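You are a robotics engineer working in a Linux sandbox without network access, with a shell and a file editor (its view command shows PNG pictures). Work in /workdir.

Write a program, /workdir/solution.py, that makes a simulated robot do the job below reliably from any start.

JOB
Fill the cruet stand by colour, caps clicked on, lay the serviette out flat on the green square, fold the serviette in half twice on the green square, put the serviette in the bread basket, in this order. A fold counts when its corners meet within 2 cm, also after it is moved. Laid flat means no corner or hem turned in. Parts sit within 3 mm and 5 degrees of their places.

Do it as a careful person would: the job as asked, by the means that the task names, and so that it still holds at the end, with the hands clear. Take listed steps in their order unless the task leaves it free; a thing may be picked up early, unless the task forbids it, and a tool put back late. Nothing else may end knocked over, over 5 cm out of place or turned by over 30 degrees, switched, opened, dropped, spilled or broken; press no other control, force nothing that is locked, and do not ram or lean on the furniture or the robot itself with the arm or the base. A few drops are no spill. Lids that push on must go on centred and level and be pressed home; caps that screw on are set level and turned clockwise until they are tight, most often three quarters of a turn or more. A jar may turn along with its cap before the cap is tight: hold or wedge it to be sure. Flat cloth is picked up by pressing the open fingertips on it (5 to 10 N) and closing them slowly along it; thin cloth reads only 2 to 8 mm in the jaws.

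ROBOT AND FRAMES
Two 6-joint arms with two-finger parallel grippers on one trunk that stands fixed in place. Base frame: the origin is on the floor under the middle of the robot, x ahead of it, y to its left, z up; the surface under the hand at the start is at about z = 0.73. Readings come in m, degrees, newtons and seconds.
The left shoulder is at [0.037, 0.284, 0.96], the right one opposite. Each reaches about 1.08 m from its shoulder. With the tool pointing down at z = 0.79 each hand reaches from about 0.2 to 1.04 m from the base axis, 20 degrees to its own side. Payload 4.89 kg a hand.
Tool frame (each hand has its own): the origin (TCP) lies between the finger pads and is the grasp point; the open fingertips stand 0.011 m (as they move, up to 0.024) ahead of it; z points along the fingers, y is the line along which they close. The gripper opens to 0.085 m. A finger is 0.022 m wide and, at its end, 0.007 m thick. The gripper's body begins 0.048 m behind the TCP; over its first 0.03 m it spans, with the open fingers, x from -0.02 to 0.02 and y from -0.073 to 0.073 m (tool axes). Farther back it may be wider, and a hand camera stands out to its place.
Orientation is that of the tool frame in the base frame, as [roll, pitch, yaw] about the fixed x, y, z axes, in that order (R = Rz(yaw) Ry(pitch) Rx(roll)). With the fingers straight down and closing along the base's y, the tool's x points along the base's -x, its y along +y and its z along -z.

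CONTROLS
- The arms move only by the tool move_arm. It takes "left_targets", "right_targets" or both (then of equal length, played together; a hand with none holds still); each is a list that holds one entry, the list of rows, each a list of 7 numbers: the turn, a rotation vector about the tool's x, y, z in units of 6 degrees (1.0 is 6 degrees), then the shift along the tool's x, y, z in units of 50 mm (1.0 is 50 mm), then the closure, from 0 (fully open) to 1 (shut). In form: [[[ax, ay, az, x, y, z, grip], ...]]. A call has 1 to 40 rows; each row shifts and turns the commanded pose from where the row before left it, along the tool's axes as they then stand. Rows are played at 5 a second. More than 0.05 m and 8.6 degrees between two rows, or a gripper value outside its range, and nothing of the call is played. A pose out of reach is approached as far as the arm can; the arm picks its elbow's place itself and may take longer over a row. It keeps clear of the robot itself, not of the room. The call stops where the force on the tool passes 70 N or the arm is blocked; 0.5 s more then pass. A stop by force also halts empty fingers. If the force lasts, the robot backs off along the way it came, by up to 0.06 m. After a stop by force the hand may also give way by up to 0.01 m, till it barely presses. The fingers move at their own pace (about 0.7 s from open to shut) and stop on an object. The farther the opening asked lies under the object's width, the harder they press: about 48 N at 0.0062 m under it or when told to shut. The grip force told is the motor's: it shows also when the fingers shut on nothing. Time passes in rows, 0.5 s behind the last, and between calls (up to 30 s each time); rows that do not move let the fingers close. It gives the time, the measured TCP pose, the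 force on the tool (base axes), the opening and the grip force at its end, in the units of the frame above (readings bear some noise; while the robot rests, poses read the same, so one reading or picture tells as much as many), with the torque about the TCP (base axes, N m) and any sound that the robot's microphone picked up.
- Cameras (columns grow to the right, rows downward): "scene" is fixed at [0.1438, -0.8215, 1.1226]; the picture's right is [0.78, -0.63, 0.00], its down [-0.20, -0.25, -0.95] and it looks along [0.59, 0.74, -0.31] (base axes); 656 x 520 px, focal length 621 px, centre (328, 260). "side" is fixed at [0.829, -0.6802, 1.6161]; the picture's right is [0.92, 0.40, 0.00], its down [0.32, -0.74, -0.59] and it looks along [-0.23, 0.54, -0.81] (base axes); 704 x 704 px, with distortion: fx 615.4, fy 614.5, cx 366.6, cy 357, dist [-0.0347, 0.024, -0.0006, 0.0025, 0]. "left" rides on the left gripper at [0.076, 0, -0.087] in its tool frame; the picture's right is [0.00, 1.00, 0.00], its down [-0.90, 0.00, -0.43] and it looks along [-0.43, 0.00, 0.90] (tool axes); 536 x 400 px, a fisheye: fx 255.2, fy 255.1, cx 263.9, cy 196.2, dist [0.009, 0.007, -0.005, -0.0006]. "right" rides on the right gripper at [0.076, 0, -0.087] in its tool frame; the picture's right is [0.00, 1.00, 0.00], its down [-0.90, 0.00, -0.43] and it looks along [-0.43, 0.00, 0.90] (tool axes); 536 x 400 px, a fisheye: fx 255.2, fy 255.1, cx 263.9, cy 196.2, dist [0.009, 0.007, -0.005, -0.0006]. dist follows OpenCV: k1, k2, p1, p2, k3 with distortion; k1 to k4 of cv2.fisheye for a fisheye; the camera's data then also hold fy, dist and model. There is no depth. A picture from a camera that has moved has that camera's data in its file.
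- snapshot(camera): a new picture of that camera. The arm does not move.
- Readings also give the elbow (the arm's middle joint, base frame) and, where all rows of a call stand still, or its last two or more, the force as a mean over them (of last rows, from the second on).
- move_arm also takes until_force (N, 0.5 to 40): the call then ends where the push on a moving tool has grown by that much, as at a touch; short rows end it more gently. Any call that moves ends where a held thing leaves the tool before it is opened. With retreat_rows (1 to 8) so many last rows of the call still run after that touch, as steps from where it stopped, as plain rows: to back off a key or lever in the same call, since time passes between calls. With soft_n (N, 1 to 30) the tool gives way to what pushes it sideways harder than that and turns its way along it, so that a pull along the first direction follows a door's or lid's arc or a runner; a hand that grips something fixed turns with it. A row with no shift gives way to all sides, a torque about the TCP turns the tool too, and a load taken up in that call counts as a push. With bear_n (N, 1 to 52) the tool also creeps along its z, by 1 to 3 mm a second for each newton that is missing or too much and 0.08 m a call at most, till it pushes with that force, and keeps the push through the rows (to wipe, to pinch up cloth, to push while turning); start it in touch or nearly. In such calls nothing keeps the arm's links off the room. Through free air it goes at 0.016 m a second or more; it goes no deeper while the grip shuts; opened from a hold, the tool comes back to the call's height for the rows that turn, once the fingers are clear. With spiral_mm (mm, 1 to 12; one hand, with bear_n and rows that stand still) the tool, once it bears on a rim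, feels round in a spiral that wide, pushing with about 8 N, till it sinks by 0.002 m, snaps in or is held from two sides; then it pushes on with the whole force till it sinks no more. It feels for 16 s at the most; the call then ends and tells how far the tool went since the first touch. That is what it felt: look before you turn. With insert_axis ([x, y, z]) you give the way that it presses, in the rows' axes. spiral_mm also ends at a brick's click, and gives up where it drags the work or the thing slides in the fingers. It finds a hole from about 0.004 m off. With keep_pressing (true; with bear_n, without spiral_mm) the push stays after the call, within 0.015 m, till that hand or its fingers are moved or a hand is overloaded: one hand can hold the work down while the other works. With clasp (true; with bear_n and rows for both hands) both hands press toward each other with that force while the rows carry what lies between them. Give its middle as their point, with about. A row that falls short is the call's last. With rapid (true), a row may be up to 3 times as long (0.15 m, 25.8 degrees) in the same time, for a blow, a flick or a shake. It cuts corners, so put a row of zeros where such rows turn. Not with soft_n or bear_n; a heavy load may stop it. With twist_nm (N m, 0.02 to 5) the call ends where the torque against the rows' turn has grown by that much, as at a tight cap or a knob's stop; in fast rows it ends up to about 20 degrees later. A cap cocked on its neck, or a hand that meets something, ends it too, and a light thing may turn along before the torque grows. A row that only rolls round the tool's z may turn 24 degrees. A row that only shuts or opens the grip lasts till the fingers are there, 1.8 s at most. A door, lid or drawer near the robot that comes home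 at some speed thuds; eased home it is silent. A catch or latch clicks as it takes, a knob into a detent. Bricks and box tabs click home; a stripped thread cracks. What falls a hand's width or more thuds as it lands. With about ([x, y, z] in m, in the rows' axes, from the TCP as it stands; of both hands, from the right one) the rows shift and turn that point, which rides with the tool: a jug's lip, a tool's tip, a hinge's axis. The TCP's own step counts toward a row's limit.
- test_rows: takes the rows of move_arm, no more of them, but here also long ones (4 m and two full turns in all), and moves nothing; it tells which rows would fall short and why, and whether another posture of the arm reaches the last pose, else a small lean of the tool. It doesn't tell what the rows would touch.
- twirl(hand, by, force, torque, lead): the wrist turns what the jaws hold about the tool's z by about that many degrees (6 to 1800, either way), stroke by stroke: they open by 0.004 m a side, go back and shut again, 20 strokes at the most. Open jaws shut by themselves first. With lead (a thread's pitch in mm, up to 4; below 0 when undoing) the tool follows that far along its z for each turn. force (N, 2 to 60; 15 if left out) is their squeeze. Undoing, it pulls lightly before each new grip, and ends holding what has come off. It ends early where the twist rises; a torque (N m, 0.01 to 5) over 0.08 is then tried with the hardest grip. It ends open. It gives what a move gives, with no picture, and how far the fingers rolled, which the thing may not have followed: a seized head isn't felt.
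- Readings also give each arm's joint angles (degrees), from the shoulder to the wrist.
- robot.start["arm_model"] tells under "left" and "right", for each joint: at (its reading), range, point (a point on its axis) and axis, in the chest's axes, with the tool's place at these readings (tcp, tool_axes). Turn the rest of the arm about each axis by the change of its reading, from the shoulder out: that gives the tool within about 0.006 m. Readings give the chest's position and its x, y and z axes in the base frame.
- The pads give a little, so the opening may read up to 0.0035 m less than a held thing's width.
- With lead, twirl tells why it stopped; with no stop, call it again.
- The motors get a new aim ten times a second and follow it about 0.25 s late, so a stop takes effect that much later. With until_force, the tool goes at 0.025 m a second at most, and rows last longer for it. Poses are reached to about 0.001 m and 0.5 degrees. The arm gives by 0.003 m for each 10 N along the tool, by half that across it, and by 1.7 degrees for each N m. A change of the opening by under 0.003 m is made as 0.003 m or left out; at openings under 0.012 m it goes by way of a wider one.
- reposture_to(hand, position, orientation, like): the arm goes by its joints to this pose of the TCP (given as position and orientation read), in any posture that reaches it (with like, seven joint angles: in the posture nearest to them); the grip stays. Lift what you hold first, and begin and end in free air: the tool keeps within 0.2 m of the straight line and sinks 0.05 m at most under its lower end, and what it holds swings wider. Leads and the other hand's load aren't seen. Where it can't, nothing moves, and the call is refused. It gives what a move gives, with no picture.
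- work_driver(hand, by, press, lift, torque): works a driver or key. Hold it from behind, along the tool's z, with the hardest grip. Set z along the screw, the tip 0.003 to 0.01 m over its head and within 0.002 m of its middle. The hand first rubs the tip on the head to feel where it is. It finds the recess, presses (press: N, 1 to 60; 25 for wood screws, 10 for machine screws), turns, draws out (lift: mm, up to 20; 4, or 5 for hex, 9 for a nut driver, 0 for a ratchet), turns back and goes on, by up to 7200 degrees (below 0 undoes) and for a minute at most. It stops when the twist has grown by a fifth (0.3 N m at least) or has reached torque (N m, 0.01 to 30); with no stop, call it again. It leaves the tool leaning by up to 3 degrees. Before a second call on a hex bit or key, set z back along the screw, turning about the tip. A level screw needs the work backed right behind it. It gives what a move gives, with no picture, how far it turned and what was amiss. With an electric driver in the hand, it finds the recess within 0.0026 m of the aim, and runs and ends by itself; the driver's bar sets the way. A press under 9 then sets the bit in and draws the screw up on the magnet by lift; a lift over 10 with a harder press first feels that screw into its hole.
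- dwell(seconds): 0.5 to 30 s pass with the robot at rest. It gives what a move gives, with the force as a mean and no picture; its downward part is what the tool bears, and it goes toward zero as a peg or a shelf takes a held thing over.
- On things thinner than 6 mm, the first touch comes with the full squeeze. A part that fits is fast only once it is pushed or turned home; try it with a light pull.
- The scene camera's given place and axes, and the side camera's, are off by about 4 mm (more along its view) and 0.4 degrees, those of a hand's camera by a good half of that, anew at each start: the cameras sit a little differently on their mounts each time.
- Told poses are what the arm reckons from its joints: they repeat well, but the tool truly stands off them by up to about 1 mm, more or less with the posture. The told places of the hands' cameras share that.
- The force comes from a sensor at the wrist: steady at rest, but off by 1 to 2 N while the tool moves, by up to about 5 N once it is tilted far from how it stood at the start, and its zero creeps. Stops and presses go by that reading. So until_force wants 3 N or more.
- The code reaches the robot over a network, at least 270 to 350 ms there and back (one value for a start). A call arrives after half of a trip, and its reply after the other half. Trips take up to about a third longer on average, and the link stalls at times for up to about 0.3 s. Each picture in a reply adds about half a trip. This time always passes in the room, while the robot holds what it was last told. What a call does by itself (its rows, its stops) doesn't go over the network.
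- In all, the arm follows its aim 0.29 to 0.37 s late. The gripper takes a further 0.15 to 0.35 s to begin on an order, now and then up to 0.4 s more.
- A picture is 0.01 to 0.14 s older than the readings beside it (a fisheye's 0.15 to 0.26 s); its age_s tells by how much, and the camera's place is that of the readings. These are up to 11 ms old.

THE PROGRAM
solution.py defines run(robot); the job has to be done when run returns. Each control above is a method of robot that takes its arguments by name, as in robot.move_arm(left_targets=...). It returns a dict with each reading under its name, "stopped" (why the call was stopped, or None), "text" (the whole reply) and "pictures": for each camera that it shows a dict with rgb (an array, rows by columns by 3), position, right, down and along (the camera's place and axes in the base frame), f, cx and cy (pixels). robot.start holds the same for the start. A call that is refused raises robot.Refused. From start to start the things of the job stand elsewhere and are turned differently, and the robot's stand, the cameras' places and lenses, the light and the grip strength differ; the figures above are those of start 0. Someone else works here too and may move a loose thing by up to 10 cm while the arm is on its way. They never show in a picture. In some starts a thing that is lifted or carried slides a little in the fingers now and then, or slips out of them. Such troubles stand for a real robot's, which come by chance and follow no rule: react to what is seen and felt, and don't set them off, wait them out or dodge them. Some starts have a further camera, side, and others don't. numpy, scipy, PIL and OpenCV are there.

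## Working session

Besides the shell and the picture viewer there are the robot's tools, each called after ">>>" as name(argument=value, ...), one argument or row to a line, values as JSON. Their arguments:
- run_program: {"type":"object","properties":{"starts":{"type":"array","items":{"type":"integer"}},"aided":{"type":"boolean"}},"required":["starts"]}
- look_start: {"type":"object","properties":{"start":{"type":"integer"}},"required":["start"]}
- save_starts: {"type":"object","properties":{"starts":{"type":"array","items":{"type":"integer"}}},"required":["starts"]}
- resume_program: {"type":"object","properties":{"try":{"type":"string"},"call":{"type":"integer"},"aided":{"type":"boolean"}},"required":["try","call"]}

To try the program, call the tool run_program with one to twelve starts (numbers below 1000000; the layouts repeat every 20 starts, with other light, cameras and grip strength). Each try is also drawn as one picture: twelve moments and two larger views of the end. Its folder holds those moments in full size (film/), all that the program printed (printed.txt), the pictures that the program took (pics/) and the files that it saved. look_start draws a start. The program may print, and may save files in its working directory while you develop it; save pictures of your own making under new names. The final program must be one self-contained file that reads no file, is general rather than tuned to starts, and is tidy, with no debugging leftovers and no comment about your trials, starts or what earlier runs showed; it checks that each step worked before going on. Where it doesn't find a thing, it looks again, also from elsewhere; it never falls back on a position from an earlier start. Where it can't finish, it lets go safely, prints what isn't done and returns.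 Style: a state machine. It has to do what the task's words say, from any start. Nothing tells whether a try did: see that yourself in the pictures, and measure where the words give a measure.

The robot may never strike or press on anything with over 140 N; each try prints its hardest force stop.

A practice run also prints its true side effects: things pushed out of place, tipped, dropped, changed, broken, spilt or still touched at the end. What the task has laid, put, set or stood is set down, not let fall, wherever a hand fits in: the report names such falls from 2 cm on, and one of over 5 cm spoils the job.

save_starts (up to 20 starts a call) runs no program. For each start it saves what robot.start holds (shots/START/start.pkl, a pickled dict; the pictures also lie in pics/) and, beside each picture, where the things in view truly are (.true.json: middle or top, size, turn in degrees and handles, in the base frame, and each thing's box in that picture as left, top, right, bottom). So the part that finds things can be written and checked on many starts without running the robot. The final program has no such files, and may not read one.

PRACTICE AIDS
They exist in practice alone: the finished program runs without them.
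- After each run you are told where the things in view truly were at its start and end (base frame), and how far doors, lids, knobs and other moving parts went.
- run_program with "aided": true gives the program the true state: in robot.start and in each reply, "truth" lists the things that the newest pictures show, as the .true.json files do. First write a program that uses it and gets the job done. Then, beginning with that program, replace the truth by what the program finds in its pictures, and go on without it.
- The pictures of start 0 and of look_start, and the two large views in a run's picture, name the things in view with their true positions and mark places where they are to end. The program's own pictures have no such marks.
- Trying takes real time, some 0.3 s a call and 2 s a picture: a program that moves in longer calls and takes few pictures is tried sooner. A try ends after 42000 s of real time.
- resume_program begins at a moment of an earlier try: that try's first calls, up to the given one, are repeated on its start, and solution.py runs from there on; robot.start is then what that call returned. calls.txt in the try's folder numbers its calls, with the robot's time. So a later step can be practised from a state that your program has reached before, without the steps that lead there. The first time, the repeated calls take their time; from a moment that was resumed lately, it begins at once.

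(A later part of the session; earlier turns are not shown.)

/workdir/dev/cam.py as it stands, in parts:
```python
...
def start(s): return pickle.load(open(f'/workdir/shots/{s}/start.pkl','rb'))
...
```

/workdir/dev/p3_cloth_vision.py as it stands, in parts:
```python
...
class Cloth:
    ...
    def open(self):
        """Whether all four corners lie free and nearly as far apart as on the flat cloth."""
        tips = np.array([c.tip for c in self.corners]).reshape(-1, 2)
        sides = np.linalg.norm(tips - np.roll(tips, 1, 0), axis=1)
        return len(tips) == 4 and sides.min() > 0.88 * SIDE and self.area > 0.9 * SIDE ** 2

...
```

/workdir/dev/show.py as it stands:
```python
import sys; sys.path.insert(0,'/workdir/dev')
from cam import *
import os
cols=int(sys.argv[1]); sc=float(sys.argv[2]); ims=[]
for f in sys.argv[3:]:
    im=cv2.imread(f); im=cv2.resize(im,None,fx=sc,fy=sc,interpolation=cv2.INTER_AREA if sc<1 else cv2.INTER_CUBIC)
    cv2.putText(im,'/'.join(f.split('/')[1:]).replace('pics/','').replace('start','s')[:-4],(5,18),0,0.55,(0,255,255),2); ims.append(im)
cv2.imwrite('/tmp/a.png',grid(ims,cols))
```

```bash
cd /workdir; cat dev/p7_cloth.py; cat dev/p8_job.py
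```

```text
# ---------------------------------------------------------------- handling the serviette

PINCH = 0.04                # the opening from which a corner or hem is pinched up
FOLD_PINCH = 0.046          # the same for a fold line
WIDE_PINCH = 0.054          # and for two loose layers
ONE_LAYER = 0.0015          # the jaws read at least this much on a pinched-up layer
TWO_LAYERS = 0.0022
CORNER_GRIP = 0.036         # from a corner's tip to where it is pinched
CORNER_PRESS = 0.024        # and to where a fingertip slides it
FOLD_LEADS = (0.007, 0.005)     # the half that lands underneath is taken this much longer, as it bends round farther
LOOK_HEIGHT = 0.44
SIGN = {"left": 1, "right": -1}


class Slipped(Exception):
    """The cloth isn't in the fingers as it should be."""


class Fingers:
    """What one or both hands do to cloth that lies on the table."""

    def __init__(self, arms):
        self.arms = arms

    def pose(self, hand, xy, height, yaw, lean=(0, 0), opening=0.0, level=False):
        """Fingertips at a height over xy; level keeps both of them equally high when the arm must lean to reach."""
        pose = Pose(np.zeros(3), yaw, tuple(lean), opening).tip_at(at(xy, TABLE + height))
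        way = heading(yaw) * np.sign(heading(yaw) @ (xy - self.arms.base[hand][:2])) if level else None
        return self.arms.within_reach(hand, pose, way)

    def track(self, hand, spots, yaws):
        """Poses of the shut fingertips on the table, all with the lean that the farthest of them needs."""
        lean = max((self.pose(hand, xy, 0, 0).lean for xy in spots), key=np.linalg.norm)
        return [self.pose(hand, xy, 0, yaw, lean) for xy, yaw in zip(spots, np.broadcast_to(yaws, len(spots)))]

    def approach(self, poses):
        """Brings the fingertips to just over the table at these poses; false if something is in their way."""
        arms = self.arms
        if len(poses) == 1:
            arms.park(other(*poses))
        if (arms.move({h: arms.over(h, pose.raised(0.04)) + [pose.raised(0.03)] for h, pose in poses.items()})
                or arms.move({h: [pose.raised(0.012), pose.raised(0.004)] for h, pose in poses.items()})):
            arms.rise(poses, 0.05)
            return False
        return True

    def press(self, hands, force):
        for _ in range(3):
            self.arms.move({h: self.arms.aim[h] for h in hands}, rows=4, bear_n=force)
            if all(self.arms.force(h)[2] > 0.4 * force for h in hands):
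                break

    def slide(self, tracks, step=0.02):
        """Presses the shut fingertips on the cloth and slides it along the table."""
        arms = self.arms
        if self.approach({h: track[0] for h, track in tracks.items()}):
            self.press(tracks, 6)
            legs = {h: [pose.raised(arms.aim[h].p[2] - track[0].p[2]) for pose in track[1:]] for h, track in tracks.items()}
            arms.move(legs, step, bear_n=6)
            arms.rise(tracks, 0.04, 0.02)

    def holds(self, hand):
        return self.arms.aim[hand].opening < 0.001 and 0.0005 < self.arms.width(hand) < 0.02

    def pinch(self, hand, pose, force=9, drift=(0, 0), least=ONE_LAYER):
        """Presses the open fingertips on the cloth and shuts them along it, rocking a little, while the hand drifts."""
        arms = self.arms
        self.press([hand], force)
        aim = arms.aim[hand]
        steps = [replace(aim.spread(pose.opening * (1 - k / 10)).shifted(at(drift, 0) * k / 10), yaw=aim.yaw + k % 2)
                 for k in range(1, 11)]
        if arms.move({hand: steps + steps[-1:]}) or arms.width(hand) < least:
            raise Slipped

    def unpinch(self, shifts):
        """Opens the fingers while they press on the table, which draws the pinched fold flat again."""
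        arms = self.arms
        self.press(shifts, 4)
        steps = {h: [replace(arms.aim[h].spread(WIDE_PINCH * k / 8).shifted(at(shift, 0) * k / 8), yaw=arms.aim[h].yaw + k % 2)
                     for k in (1, 2, 3, 4, 5, 6, 7, 8, 8)] for h, shift in shifts.items()}
        arms.move(steps)
        arms.rise(shifts, 0.04, 0.015)

    def carry(self, legs, step, **options):
        """A move with the cloth in the fingers."""
        stopped = self.arms.move(legs, step, **options)
        if (stopped and not options) or not all(self.holds(h) for h in legs):
            raise Slipped

    def let_go(self, hands, away):
        """Opens the fingers from a fold and tips it over as they leave."""
        arms = self.arms
        arms.move({h: arms.aim[h].spread(0.02) for h in hands})
        arms.move({h: [arms.aim[h].shifted(at(run * away, rise)) for run, rise in ((0.012, 0.006), (0.03, 0.018), (0.035, 0.06))]
                   for h in hands}, 0.015)


def lay_path(end, trail, length, low):
    """Places and heights along which a hanging length of cloth is swept onto the table and drawn out to the end."""
    return [(end + run * trail, height) for run, height in
            ((length + 0.055, length + 0.012), (length - 0.015, length - 0.03), (0.012, low + 0.022), (0, low))]


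def yaws_for(turn):
    """The first and last yaw of a hand that turns by so much and ends with its fingers closing along x."""
    last = 90 if turn > 0 else -90
    return last - turn, last


class Serviette:
    """Spreads, folds and carries the serviette."""

    def __init__(self, arms, eyes):
        self.arms, self.eyes, self.fingers = arms, eyes, Fingers(arms)
        self.green = self.table_edge = self.basket = self.where = None
        self.steps = []
        self.skew = 0.0

    # ---- looking

    def find_green(self):
        for xy in ((0.62, 0.25), (0.75, 0.45), (0.55, 0.0), (0.8, 0.1)):
            for _ in range(3):
                plan = Plan(self.eyes.look("left", xy, LOOK_HEIGHT), xy, 0.45, TABLE, 0.002)
                patch = green_patch(plan)
                if patch.sum() * plan.cell ** 2 < 0.02:
                    break
                square = Square.around(plan.xy[patch])
                if abs(square.size[0] - square.size[1]) < 0.015 and square.size.min() > SIDE + 0.03:
                    return self.measure_green(plan.view, square)
                xy = square.centre + 0.5 * (square.centre - xy)
        raise Stuck("the green square is not to be seen")

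    def measure_green(self, first, square):
        views = [first] + [self.eyes.look("left", square.centre, height, yaw)
                           for height, yaw in ((LOOK_HEIGHT, 90), (0.33, 0), (LOOK_HEIGHT, -90))]
        sightings = [(view, green_edges(view, square), None) for view in views]
        shape = lambda x: Square(x[:2], np.degrees(x[2]), (x[3], x[3]))
        misfit = lambda x, view, pixels, _: shape(x).outside(view.points(pixels, TABLE))
        self.green = shape(self.eyes.calibrate("left", [s for s in sightings if len(s[1]) > 8], misfit,
                                               [*square.centre, np.radians(square.turn), square.size.mean()]))
        self.table_edge = -wood_before(View(views[1].picture, self.eyes.mount["left"]), self.green)

    def find_basket(self):
        places = [self.green.point(*place) for place in ((0.15, -0.65), (0.05, -0.4), (0, -0.8), (0.3, -0.55))]
        for xy in places if self.basket is None else [self.basket.centre] + places:
            for _ in range(3):
                basket = basket_in(self.eyes.look("right", xy, 0.36), xy)
                if basket is None:
                    break
                if gap(basket.centre, xy) < 0.04:
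                    self.basket = basket
                    return
                xy = basket.centre
        raise Stuck("the basket is not to be seen")

    def hand_for(self, xy):
        return "left" if self.green.local(xy)[1] > -0.42 else "right"

    def look(self, height=LOOK_HEIGHT):
        """Finds the cloth, first where it was last, and takes it in from above."""
        places = [self.green.point(*place) for place in ((0, -0.3), (0, 0), (0.1, -0.6), (0, 0.3), (0.25, -0.2))]
        for xy in places if self.where is None else [self.where] + places:
            for _ in range(4):
                cloth = Cloth(Plan(self.eyes.look(self.hand_for(xy), xy, height), xy, 0.32))
                if not cloth.found:
                    break
                self.where = (cloth.points.min(0) + cloth.points.max(0)) / 2
                if cloth.whole and gap(self.where, xy) < 0.07:
                    return cloth
                xy, height = self.where, height + (0 if cloth.whole else 0.04)
        raise Stuck("the serviette is not to be seen")

    def look_again(self, cloth):
        """Adds a picture from farther left, which shows whether the corners lie on the table."""
        second = self.eyes.look("left", self.where + [0, 0.14], LOOK_HEIGHT)
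        return Cloth(cloth.plan, Plan(second, self.where, 0.32))

    def on_green(self, cloth):
        return self.green.outside(cloth.outline).max() < -0.003

    def in_basket(self, cloth):
        return self.basket is not None and self.basket.outside(cloth.outline).max() < 0.005

    def on_table(self, xy, margin=0.04):
        """Whether a spot is clear of the table's near edge."""
        return self.green.local(xy)[0] > self.table_edge + margin

    # ---- spreading

    def streak(self, step):
        """How many times in a row this step was the last one taken."""
        return len(list(itertools.takewhile(step.__eq__, reversed(self.steps))))

    def spread(self, cloth):
        """One step towards a flat cloth on the green square."""
        if cloth.open and self.streak("square up") < 3 and self.square_up(cloth):
            return
        ear = cloth.dog_ear() if self.streak("lift") else None
        peels = self.steps.count("peel") - 2 * self.steps.count("shake out")
        if ear and peels < 2:
            return self.peel(*ear)
        badly_folded = self.streak("fold") and cloth.area < 0.6 * SIDE ** 2
        if ear or badly_folded or self.streak("tease") > 7 or self.hand_for(self.where) == "right":
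            return self.shake_out(cloth)
        if len(cloth.corners) > 1 and not cloth.open:
            cloth = self.look_again(cloth)
        plan = self.plan_lift(cloth)
        return self.lift_and_lay(*plan) if plan else self.tease(cloth)

    def square_up(self, cloth):
        """Slides two corners of an open cloth to their places, so that the rest is drawn flat behind them."""
        arms, green, options = self.arms, self.green, []
        tips, ideal = cloth.squared()
        shift = green.centre - tips.mean(0)
        slack = np.array([(tip - place) @ c.inward for tip, place, c in zip(tips, ideal, cloth.corners)]).clip(0)
        for i in range(4):
            pair = [i, (i + 1) % 4]
            out = heading(green.turn + 90 * round((bearing(tips[pair].mean(0) - tips.mean(0)) - green.turn) / 90))
            need, sideways = shift @ out, shift @ across(out)
            most = max(need, 0.025)
            middle = green.centre + out * np.clip(0.025 - need, 0, 0.028) - across(out) * (sideways - np.clip(sideways, -most, most))
            starts = [tips[k] + CORNER_PRESS * cloth.corners[k].inward for k in pair]
            ends = [middle + (SIDE / 2 + 0.002 - CORNER_PRESS / np.sqrt(2)) * (out + side * across(out)) for side in (-1, 1)]
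            options.append((need + 2 * slack[pair].sum(), middle, starts, ends))
        for _, middle, starts, ends in sorted(options, key=lambda option: -option[0])[:2]:
            order = np.argsort([-(start @ [0.5, 1]) for start in starts])
            tracks = {h: self.fingers.track(h, [starts[k], ends[k]], bearing(starts[k] - arms.base[h][:2]))
                      for h, k in zip(HANDS, order)}
            if all(map(self.on_table, starts)) and arms.can_go(**{h: arms.over(h, t[0]) + t[1:] for h, t in tracks.items()}):
                self.steps.append("square up")
                self.fingers.slide(tracks, 0.012)
                self.where = middle
                return True
        return False

    def tease(self, cloth):
        """Drags the cloth by a free corner, else by its rim, so that what lies tucked under it trails out."""
        self.steps.append("tease")
        green, count, options = self.green, self.streak("tease"), []
        by_rim = count % 3 == 1
        core = cloth.core(0.014)
        nearest = cloth.outline[np.argmin(cloth.outline @ green.axes[0])]
        room = Square(green.point(0.02, -0.03), green.turn, (0.32, 0.48))
        for way in map(heading, range(0, 360, 15)):
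            grips = [(c.tip + CORNER_PRESS * c.inward, -(c.ahead, c.behind)[k] @ way + 0.3 * ((count + k) % 2))
                     for c in cloth.corners if -c.inward @ way > 0.2 for k in (0, 1)]
            if not grips or by_rim:
                grips = [(core[np.argmax(core @ way)], -2.0 if cloth.corners and not by_rim else 0.0)]
            for start, merit in grips:
                runs = [run for run in np.arange(0.04, 0.25, 0.01) if room.outside(start + run * way) < 0
                        and (way @ green.axes[0] >= 0 or self.on_table(nearest + run * way))]
                if runs and self.on_table(start, 0.015):
                    end = start + max(runs) * way
                    options.append((merit + 5 * max(runs) - gap(end, green.point(0.05, 0)), start, end))
        if not options:
            raise Stuck("the serviette lies where it can't be dragged")
        _, start, end = max(options, key=lambda option: option[0])
        self.fingers.slide({"left": self.fingers.track("left", [start, end], wrap(bearing(end - start) + 90, 180))})
        self.where = self.where + 0.8 * (end - start)

    def peel(self, spot, out):
        """Draws a corner that is folded under out over the table's edge and back, which strips it open."""
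        self.steps.append("peel")
        green = self.green
        turn = wrap(green.turn + 180 - bearing(out))
        shares = np.linspace(0, 1, 2 + int(abs(turn) / 25))
        pivot, radius = green.point(0.01, 0), 0.19
        arc = [pivot + radius * heading(bearing(out) + share * turn) for share in shares[1:]]
        first, last = yaws_for(turn)
        spots = [spot] + arc + [green.point(self.table_edge + run, 0) for run in (0.008, 0.02, 0.032, 0.044, 0.06)]
        self.fingers.slide({"left": self.fingers.track("left", spots, list(first + shares * turn) + 5 * [last])})
        self.where = green.centre

    def shake_out(self, cloth):
        """Lifts the cloth by one spot of its rim, so that its folds fall open."""
        self.steps.append("shake out")
        box, core, hand = cloth.box(), cloth.core(0.02), self.hand_for(self.where)
        out = box.axes[np.argmin(box.size)]
        out = out * np.sign(out.sum())
        spot, floor = box.centre + out * box.size.min() / 2, 0.0
        if self.basket is not None and self.basket.outside(core).min() < -0.04:
            spot, floor = self.basket.centre, 0.006
        spot = core[np.argmin(np.linalg.norm(core - spot, axis=1))]
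        first, last = yaws_for(wrap(90 - bearing(out)))
        grip = self.fingers.pose(hand, spot, floor, first, opening=PINCH, level=True)
        if self.fingers.approach({hand: grip}):
            self.fingers.pinch(hand, grip)
            self.sweep(hand, last)

    def sweep(self, hand, yaw):
        """Lays what hangs from one hand out along the table."""
        arms, fingers, aside = self.arms, self.fingers, self.green.axes[1]
        end, aim = self.green.point(0.02, 0.15 if hand == "left" else -0.05), arms.aim[hand]
        up = arms.within_reach(hand, aim.raised(max(TABLE + 0.34 - aim.tip[2], 0)))
        fingers.carry({hand: [up] + [fingers.pose(hand, xy, height, yaw) for xy, height in lay_path(end, -aside, 0.33, 0.003)]}, 0.035)
        fingers.unpinch({hand: (0, 0)})
        self.where = end - 0.17 * aside

    def plan_lift(self, cloth):
        """The best way for both hands to take two corners of one hem and lay the cloth down again, or None."""
        arms, plans = self.arms, []
        for a, b in cloth.hems():
            for corners, beyond in (({"left": a, "right": b}, 1), ({"left": b, "right": a}, -1)):
                turn = wrap(bearing(corners["left"].tip - corners["right"].tip) - 90)
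                if -105 < turn < 75 and all(self.on_table(c.tip + CORNER_GRIP * c.inward, 0.03) for c in (a, b)):
                    merit = min(a.match, b.match) + 0.15 * beyond - abs(turn) / 500 - 20 * max(a.height, b.height)
                    plans.append((merit, corners, beyond, turn))
        for _, corners, beyond, turn in sorted(plans, key=lambda plan: -plan[0]):
            crowd = np.clip((0.26 - gap(corners["left"].tip, corners["right"].tip)) * 170, 0, 24)
            grips, drifts, yaws = {}, {}, {}
            for hand, corner in corners.items():
                spot, yaw = corner.tip + CORNER_GRIP * corner.inward, -SIGN[hand] * (90 - 45 * beyond)
                start = yaw + turn + wrap(bearing(corner.inward) - yaw - turn)
                azimuth = bearing(spot - arms.base[hand][:2])
                flip = 0 if abs(start - azimuth) < 145 else -180 * np.sign(start - azimuth)
                grips[hand] = self.fingers.pose(hand, spot, 0, start + flip, crowd * corner.inward, PINCH, True)
                drifts[hand] = -SIGN[hand] * beyond * across(corner.inward) * PINCH / 2
                yaws[hand] = yaw + flip
            for aside in (0, -0.07, -0.14, -0.21):
                lay = Lay(self.fingers, self.green, self.green.point(0.02 * beyond, aside), beyond, yaws)
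                lift, down = lay.lift(grips), lay.down(SIDE - 0.04)
                if arms.can_go(**{h: arms.over(h, grips[h])[1:] + lift[h] + down[h] for h in HANDS}):
                    return grips, drifts, lay
        return None

    def lift_and_lay(self, grips, drifts, lay):
        """Lifts the cloth by two corners, draws their hem taut and lays it down with the rest trailing out behind."""
        self.steps.append("lift")
        arms, fingers = self.arms, self.fingers
        if not fingers.approach(grips):
            return
        for hand in HANDS:
            fingers.pinch(hand, grips[hand], drift=drifts[hand])
        fingers.carry(lay.lift({h: arms.aim[h] for h in HANDS}), 0.035)
        fingers.carry(lay.top(SIDE - 0.02), 0.005, until_force=3)
        fingers.carry(lay.down(gap(arms.measured("left").tip, arms.measured("right").tip) - 0.005), 0.03)
        fingers.unpinch({h: 0.025 * unit(SIGN[h] * self.green.axes[1] - lay.trail) for h in HANDS})
        self.where = lay.centre

    def set_down(self):
        """After a slip, lays down whatever the hands still hold and takes them clear."""
        arms, fingers = self.arms, self.fingers
        shut = [h for h in HANDS if arms.aim[h].opening < 0.001]
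        low = [h for h in shut if arms.measured(h).tip[2] < TABLE + 0.02]
        keepers = [h for h in shut if h not in low and fingers.holds(h)][:1]
        if low:
            fingers.unpinch({h: (0, 0) for h in low})
        for hand in HANDS:
            if hand not in keepers:
                arms.move({hand: arms.aim[hand].spread(PINCH).raised(0.03)})
                if keepers:
                    arms.park(hand)
        for hand in keepers:
            try:
                self.sweep(hand, float(np.clip(arms.aim[hand].yaw, -90, 90)))
            except Slipped:
                arms.move({hand: arms.aim[hand].spread(PINCH)})

    # ---- folding

    def fold_grips(self, spots, openings):
        """Grips at both ends of the line along which the cloth is to fold, leaning apart where they are close."""
        line = unit(spots["left"] - spots["right"])
        crowd = np.clip((0.2 - gap(*spots.values())) * 200, 0, 20)
        yaws = {h: wrap(bearing(line), 90) - 90 * SIGN[h] * (abs(line[1]) > abs(line[0])) for h in HANDS}
        return {h: self.fingers.pose(h, spots[h], 0, yaws[h], -SIGN[h] * crowd * line, openings[h], True) for h in HANDS}

    def lay_fold(self, grips, end, trail, low):
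        """Lifts the cloth by its pinched middle line, so that the halves hang together, and lays them down as one."""
        arms, fingers = self.arms, self.fingers
        line = grips["left"].tip[:2] - grips["right"].tip[:2]
        level, turn = across(trail) * np.sign(across(trail) @ line), wrap(bearing(line) - self.green.turn, 90)
        crowd = np.clip((0.2 - np.linalg.norm(line)) * 200, 0, 20)
        length = SIDE / 2 - FOLD_PINCH / 2
        legs = {h: [arms.aim[h].raised(0.02), arms.within_reach(h, arms.aim[h].raised(length + 0.028))] +
                [fingers.pose(h, xy + SIGN[h] * level * np.linalg.norm(line) / 2, height, grips[h].yaw - turn, -SIGN[h] * crowd * level)
                 for xy, height in lay_path(end, trail, length, low)] for h in HANDS}
        fingers.carry(legs, 0.022)
        fingers.let_go(HANDS, -trail)
        self.where = end + trail * SIDE / 5

    def fold_once(self, cloth):
        """Folds the flat cloth so that its loose hems end on the left."""
        self.steps.append("fold")
        ahead, aside = self.green.axes
        tips = np.array([c.tip for c in cloth.corners])
        middles = (tips + np.roll(tips, 1, 0)) / 2
        far, near, left, right = (middles[np.argmax(middles @ way)] for way in (ahead, -ahead, aside, -aside))
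        line = unit(far - near)
        self.skew = (right - left) @ line
        lead = FOLD_LEADS[0] * across(line)
        grips = self.fold_grips({"left": far - 0.02 * line + lead, "right": near + 0.02 * line + lead}, dict.fromkeys(HANDS, FOLD_PINCH))
        if self.fingers.approach(grips):
            for hand in HANDS:
                self.fingers.pinch(hand, grips[hand], 8 + self.steps.count("fold") % 3)
            self.lay_fold(grips, self.green.point(0, -0.135), aside, 0.008)

    def fold_twice(self, cloth):
        """Folds the half so that its corners end far left; the inner layer lags on the side that the fingers gather from."""
        self.steps.append("fold")
        fingers, green = self.fingers, self.green
        middle, along = cloth.side(green.axes[1])
        middle, down = middle + FOLD_LEADS[1] * along, -across(along)
        spots = {"left": middle + 0.026 * down, "right": middle + (cloth.box().size.min() - 0.022) * down}
        grips = self.fold_grips(spots, {"left": WIDE_PINCH, "right": FOLD_PINCH})
        drift = -along * FOLD_PINCH / 2 * self.drift_share()
        if fingers.approach(grips):
            fingers.pinch("left", grips["left"], 12, drift, TWO_LAYERS)
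            fingers.pinch("right", grips["right"], 8, drift)
            self.lay_fold(grips, green.point(-0.09, green.local(cloth.centre)[1]), green.axes[0], 0.012)

    def drift_share(self):
        return np.clip((0.005 - self.skew) / 0.0075, 0, 0.8)

    # ---- into the basket

    def put_into_basket(self, cloth):
        """Takes the folded cloth by its last fold and draws it over the rim into the basket, so that it lands flat."""
        self.steps.append("fold")
        arms, fingers, box = self.arms, self.fingers, cloth.box()
        spot = box.point(FOLD_PINCH / 2 - 0.012 - box.size[0] / 2, 0.012)
        grip = fingers.pose("right", spot, 0, box.turn + 90, opening=FOLD_PINCH, level=True)
        if not fingers.approach({"right": grip}):
            return
        fingers.pinch("right", grip, 6, box.axes[0] * FOLD_PINCH / 2)
        over = lambda out, height: fingers.pose("right", self.basket.point(0, BASKET / 2 + out), height, self.basket.turn)
        aim = arms.aim["right"]
        self.where = self.green.point(0, -0.3)
        fingers.carry({"right": [aim.raised(0.05), arms.within_reach("right", aim.raised(0.19)), over(0.14, 0.19)]}, 0.03)
        self.basket = basket_in(self.eyes.take("right"), self.basket.centre) or self.basket
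        self.where = self.basket.centre
        fingers.carry({"right": [over(out, height) for out, height in
                                 ((0.06, 0.155), (0.04, 0.15), (-0.03, 0.12), (-0.08, 0.06), (-0.125, 0.025), (-0.15, 0.01))]}, 0.018)
        arms.move({"right": arms.aim["right"].spread(0.02)})
        arms.move({"right": [arms.aim["right"].shifted(at(-0.012 * self.basket.axes[1], rise)) for rise in (0.015, 0.07)]}, 0.015)


class Lay:
    """The way of two hands that hold one hem; the cloth is to end beyond them (1) or between them and the robot (-1)."""

    def __init__(self, fingers, green, centre, beyond, yaws):
        self.fingers, self.green, self.centre, self.yaws = fingers, green, centre, yaws
        self.trail = beyond * green.axes[0]
        self.path = lay_path(centre - self.trail * (SIDE / 2 - 0.035), self.trail, SIDE - 0.025, 0.003)

    def pair(self, xy, height, apart):
        aside, crowd = self.green.axes[1], np.clip((0.21 - apart) * 200, 0, 22)
        return {h: self.fingers.pose(h, xy + SIGN[h] * aside * apart / 2, height, self.green.turn + self.yaws[h],
                                     -SIGN[h] * crowd * aside, level=height < 0.03) for h in HANDS}

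    def top(self, apart):
        return self.pair(self.path[1][0], SIDE + 0.06, apart)

    def lift(self, grips):
        top = self.top(min(gap(grips["left"].tip, grips["right"].tip) - 0.005, 0.205))
        return {h: [grips[h].raised(0.02), self.fingers.arms.within_reach(h, grips[h].raised(0.26)), top[h]] for h in HANDS}

    def down(self, apart):
        stages = [self.pair(xy, height, apart) for xy, height in self.path]
        return {h: [stage[h] for stage in stages] for h in HANDS}


# ---------------------------------------------------------------- the job

MOST_CLOTH_STEPS = 60


class Job:
    """The state machine: each state does one thing and returns the next state, or None at the end."""

    def __init__(self, robot):
        self.arms = Arms(robot)
        self.eyes = Eyes(self.arms)
        self.serviette = Serviette(self.arms, self.eyes)
        self.cloth = None
        self.layers = 0         # 1 once the cloth lay flat on the green square, then 2 and 4

    def survey(self):
        self.serviette.find_green()
        return self.check_cloth

    def check_cloth(self):
        """Looks at the cloth and picks the step that it is ready for."""
        serviette = self.serviette
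        cloth = self.cloth = serviette.look(LOOK_HEIGHT if self.layers == 0 else 0.36)
        placed = serviette.on_green(cloth)
        if self.layers == 4 and cloth.folded(4) and serviette.in_basket(cloth):
            return None
        if len(serviette.steps) > MOST_CLOTH_STEPS:
            raise Stuck("the serviette didn't come right")
        if self.layers >= 2 and cloth.folded(4) and placed:
            self.layers = 4
            return self.put_in_basket
        if self.layers in (1, 2) and cloth.folded(2) and placed:
            self.layers = 2
            return self.fold_twice
        if cloth.flat(0.008 + 0.0005 * min(serviette.steps.count("square up"), 8)) and placed:
            self.layers = 1
            return self.fold_once
        self.layers = 0
        return self.spread

    def handle(self, step):
        try:
            step(self.cloth)
        except Slipped:
            self.serviette.set_down()
        return self.check_cloth

    def spread(self):
        return self.handle(self.serviette.spread)

    def fold_once(self):
        return self.handle(self.serviette.fold_once)

    def fold_twice(self):
        return self.handle(self.serviette.fold_twice)

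    def put_in_basket(self):
        self.serviette.find_basket()
        return self.handle(self.serviette.put_into_basket)
```

```bash
cd /workdir; python3 dev/show.py 3 1.0 runs/021_start28/shot_0*.png; python3 -c "
import pickle
s=pickle.load(open('shots/8/start.pkl','rb'))
import pprint; pprint.pprint(s['arm_model'],width=200)
"; cat dev/spy.py
```

```text
{'left': {'at': [23.75, 16.7, 0.0, 87.05, 103.73, 89.99, 23.75],
          'axis': [[0.0, 0.0, -1.0], [0.4028, 0.9153, 0.0], [0.0, 0.0, 0.0], [0.4028, 0.9153, 0.0], [-0.4028, -0.9153, 0.0], [0.9153, -0.4028, -0.0003], [0.0003, 0.0, 1.0]],
          'point': [[0.06, 0.42, 0.0], [0.0044, 0.2937, 0.0], [0.0044, 0.2937, 0.0], [0.1689, 0.3644, 0.4071], [0.5175, 0.211, 0.3139], [0.4663, 0.0948, 0.3139], [0.5578, 0.0545, 0.2139]],
          'range': [[-170.0, 170.0], [-95.0, 112.0], [0.0, 0.0], [2.0, 164.0], [-66.0, 273.0], [-170.0, 170.0], [-175.0, 175.0]],
          'slides': [False, False, False, False, False, False, False],
          'tcp': [0.5578, 0.0545, 0.0718],
          'tool_axes': [[-1.0, 0.0002, 0.0003], [0.0002, 1.0, 0.0], [-0.0003, 0.0, -1.0]]},
 'right': {'at': [-5.63, -3.66, 0.0, 116.26, 112.46, 90.01, -5.48],
           'axis': [[0.0, 0.0, 1.0], [0.0982, 0.9952, 0.0], [0.0, 0.0, 0.0], [0.0982, 0.9952, 0.0], [-0.0982, -0.9952, 0.0], [-0.9952, 0.0982, 0.0025], [-0.0025, 0.0001, -1.0]],
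           'point': [[0.06, -0.42, 0.0], [0.0735, -0.2827, 0.0], [0.0735, -0.2827, 0.0], [0.0337, -0.4104, 0.4241], [0.3938, -0.4459, 0.2735], [0.4063, -0.3195, 0.2735], [0.5056, -0.3293, 0.1732]],
           'range': [[-170.0, 170.0], [-95.0, 112.0], [0.0, 0.0], [2.0, 164.0], [-66.0, 273.0], [-170.0, 170.0], [-175.0, 175.0]],
           'slides': [False, False, False, False, False, False, False],
           'tcp': [0.5052, -0.3293, 0.0312],
           'tool_axes': [[-1.0, 0.0027, 0.0025], [0.0027, 1.0, 0.0001], [-0.0025, 0.0001, -1.0]]}}
import time
LOG=open('log.txt','w')
def log(*a): print(*a,file=LOG,flush=True)
def say(*a): print(*a,flush=True); log(*a)
class Spy:
    """Development wrapper: logs every call and keeps the newest truth."""
    def __init__(s,robot):
        s.r=robot; s.start=robot.start; s.Refused=robot.Refused; s.n=0; s.truth={}; s.note(robot.start); s.t0=time.time(); s.clock=robot.start['clock']
    def note(s,rep):
        for t in rep.get('truth') or []: s.truth[t['name']]=t
    def __getattr__(s,name):
        def f(**k):
            rep=getattr(s.r,name)(**k); s.n+=1; s.note(rep); c=rep.get('clock',s.clock)
            opts={a:b for a,b in k.items() if not a.endswith('_targets')}
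            st=(rep.get('stopped') or '').replace('the force on the tool changed by as much as was asked; the commanded pose now lies on the row\'s line, as far along as the tool got','touch')
            log(f"#{s.n} t{time.time()-s.t0:.0f} c{c:.1f} {name if name!='move_arm' else 'mv'} {opts or ''} {st}",
              *[f"{h[0].upper()}{rep[h+'_position']} F{rep[h+'_ft_force']} w{rep[h+'_grip_width']}" for h in('left','right') if h+'_targets' in k and h+'_position' in rep],
              *[l for l in rep['text'].split('\n') if not l.startswith(('clock','left_','right_','left joints','right joints','chest','stopped','taken'))])
            s.clock=c
            return rep
        return f
```

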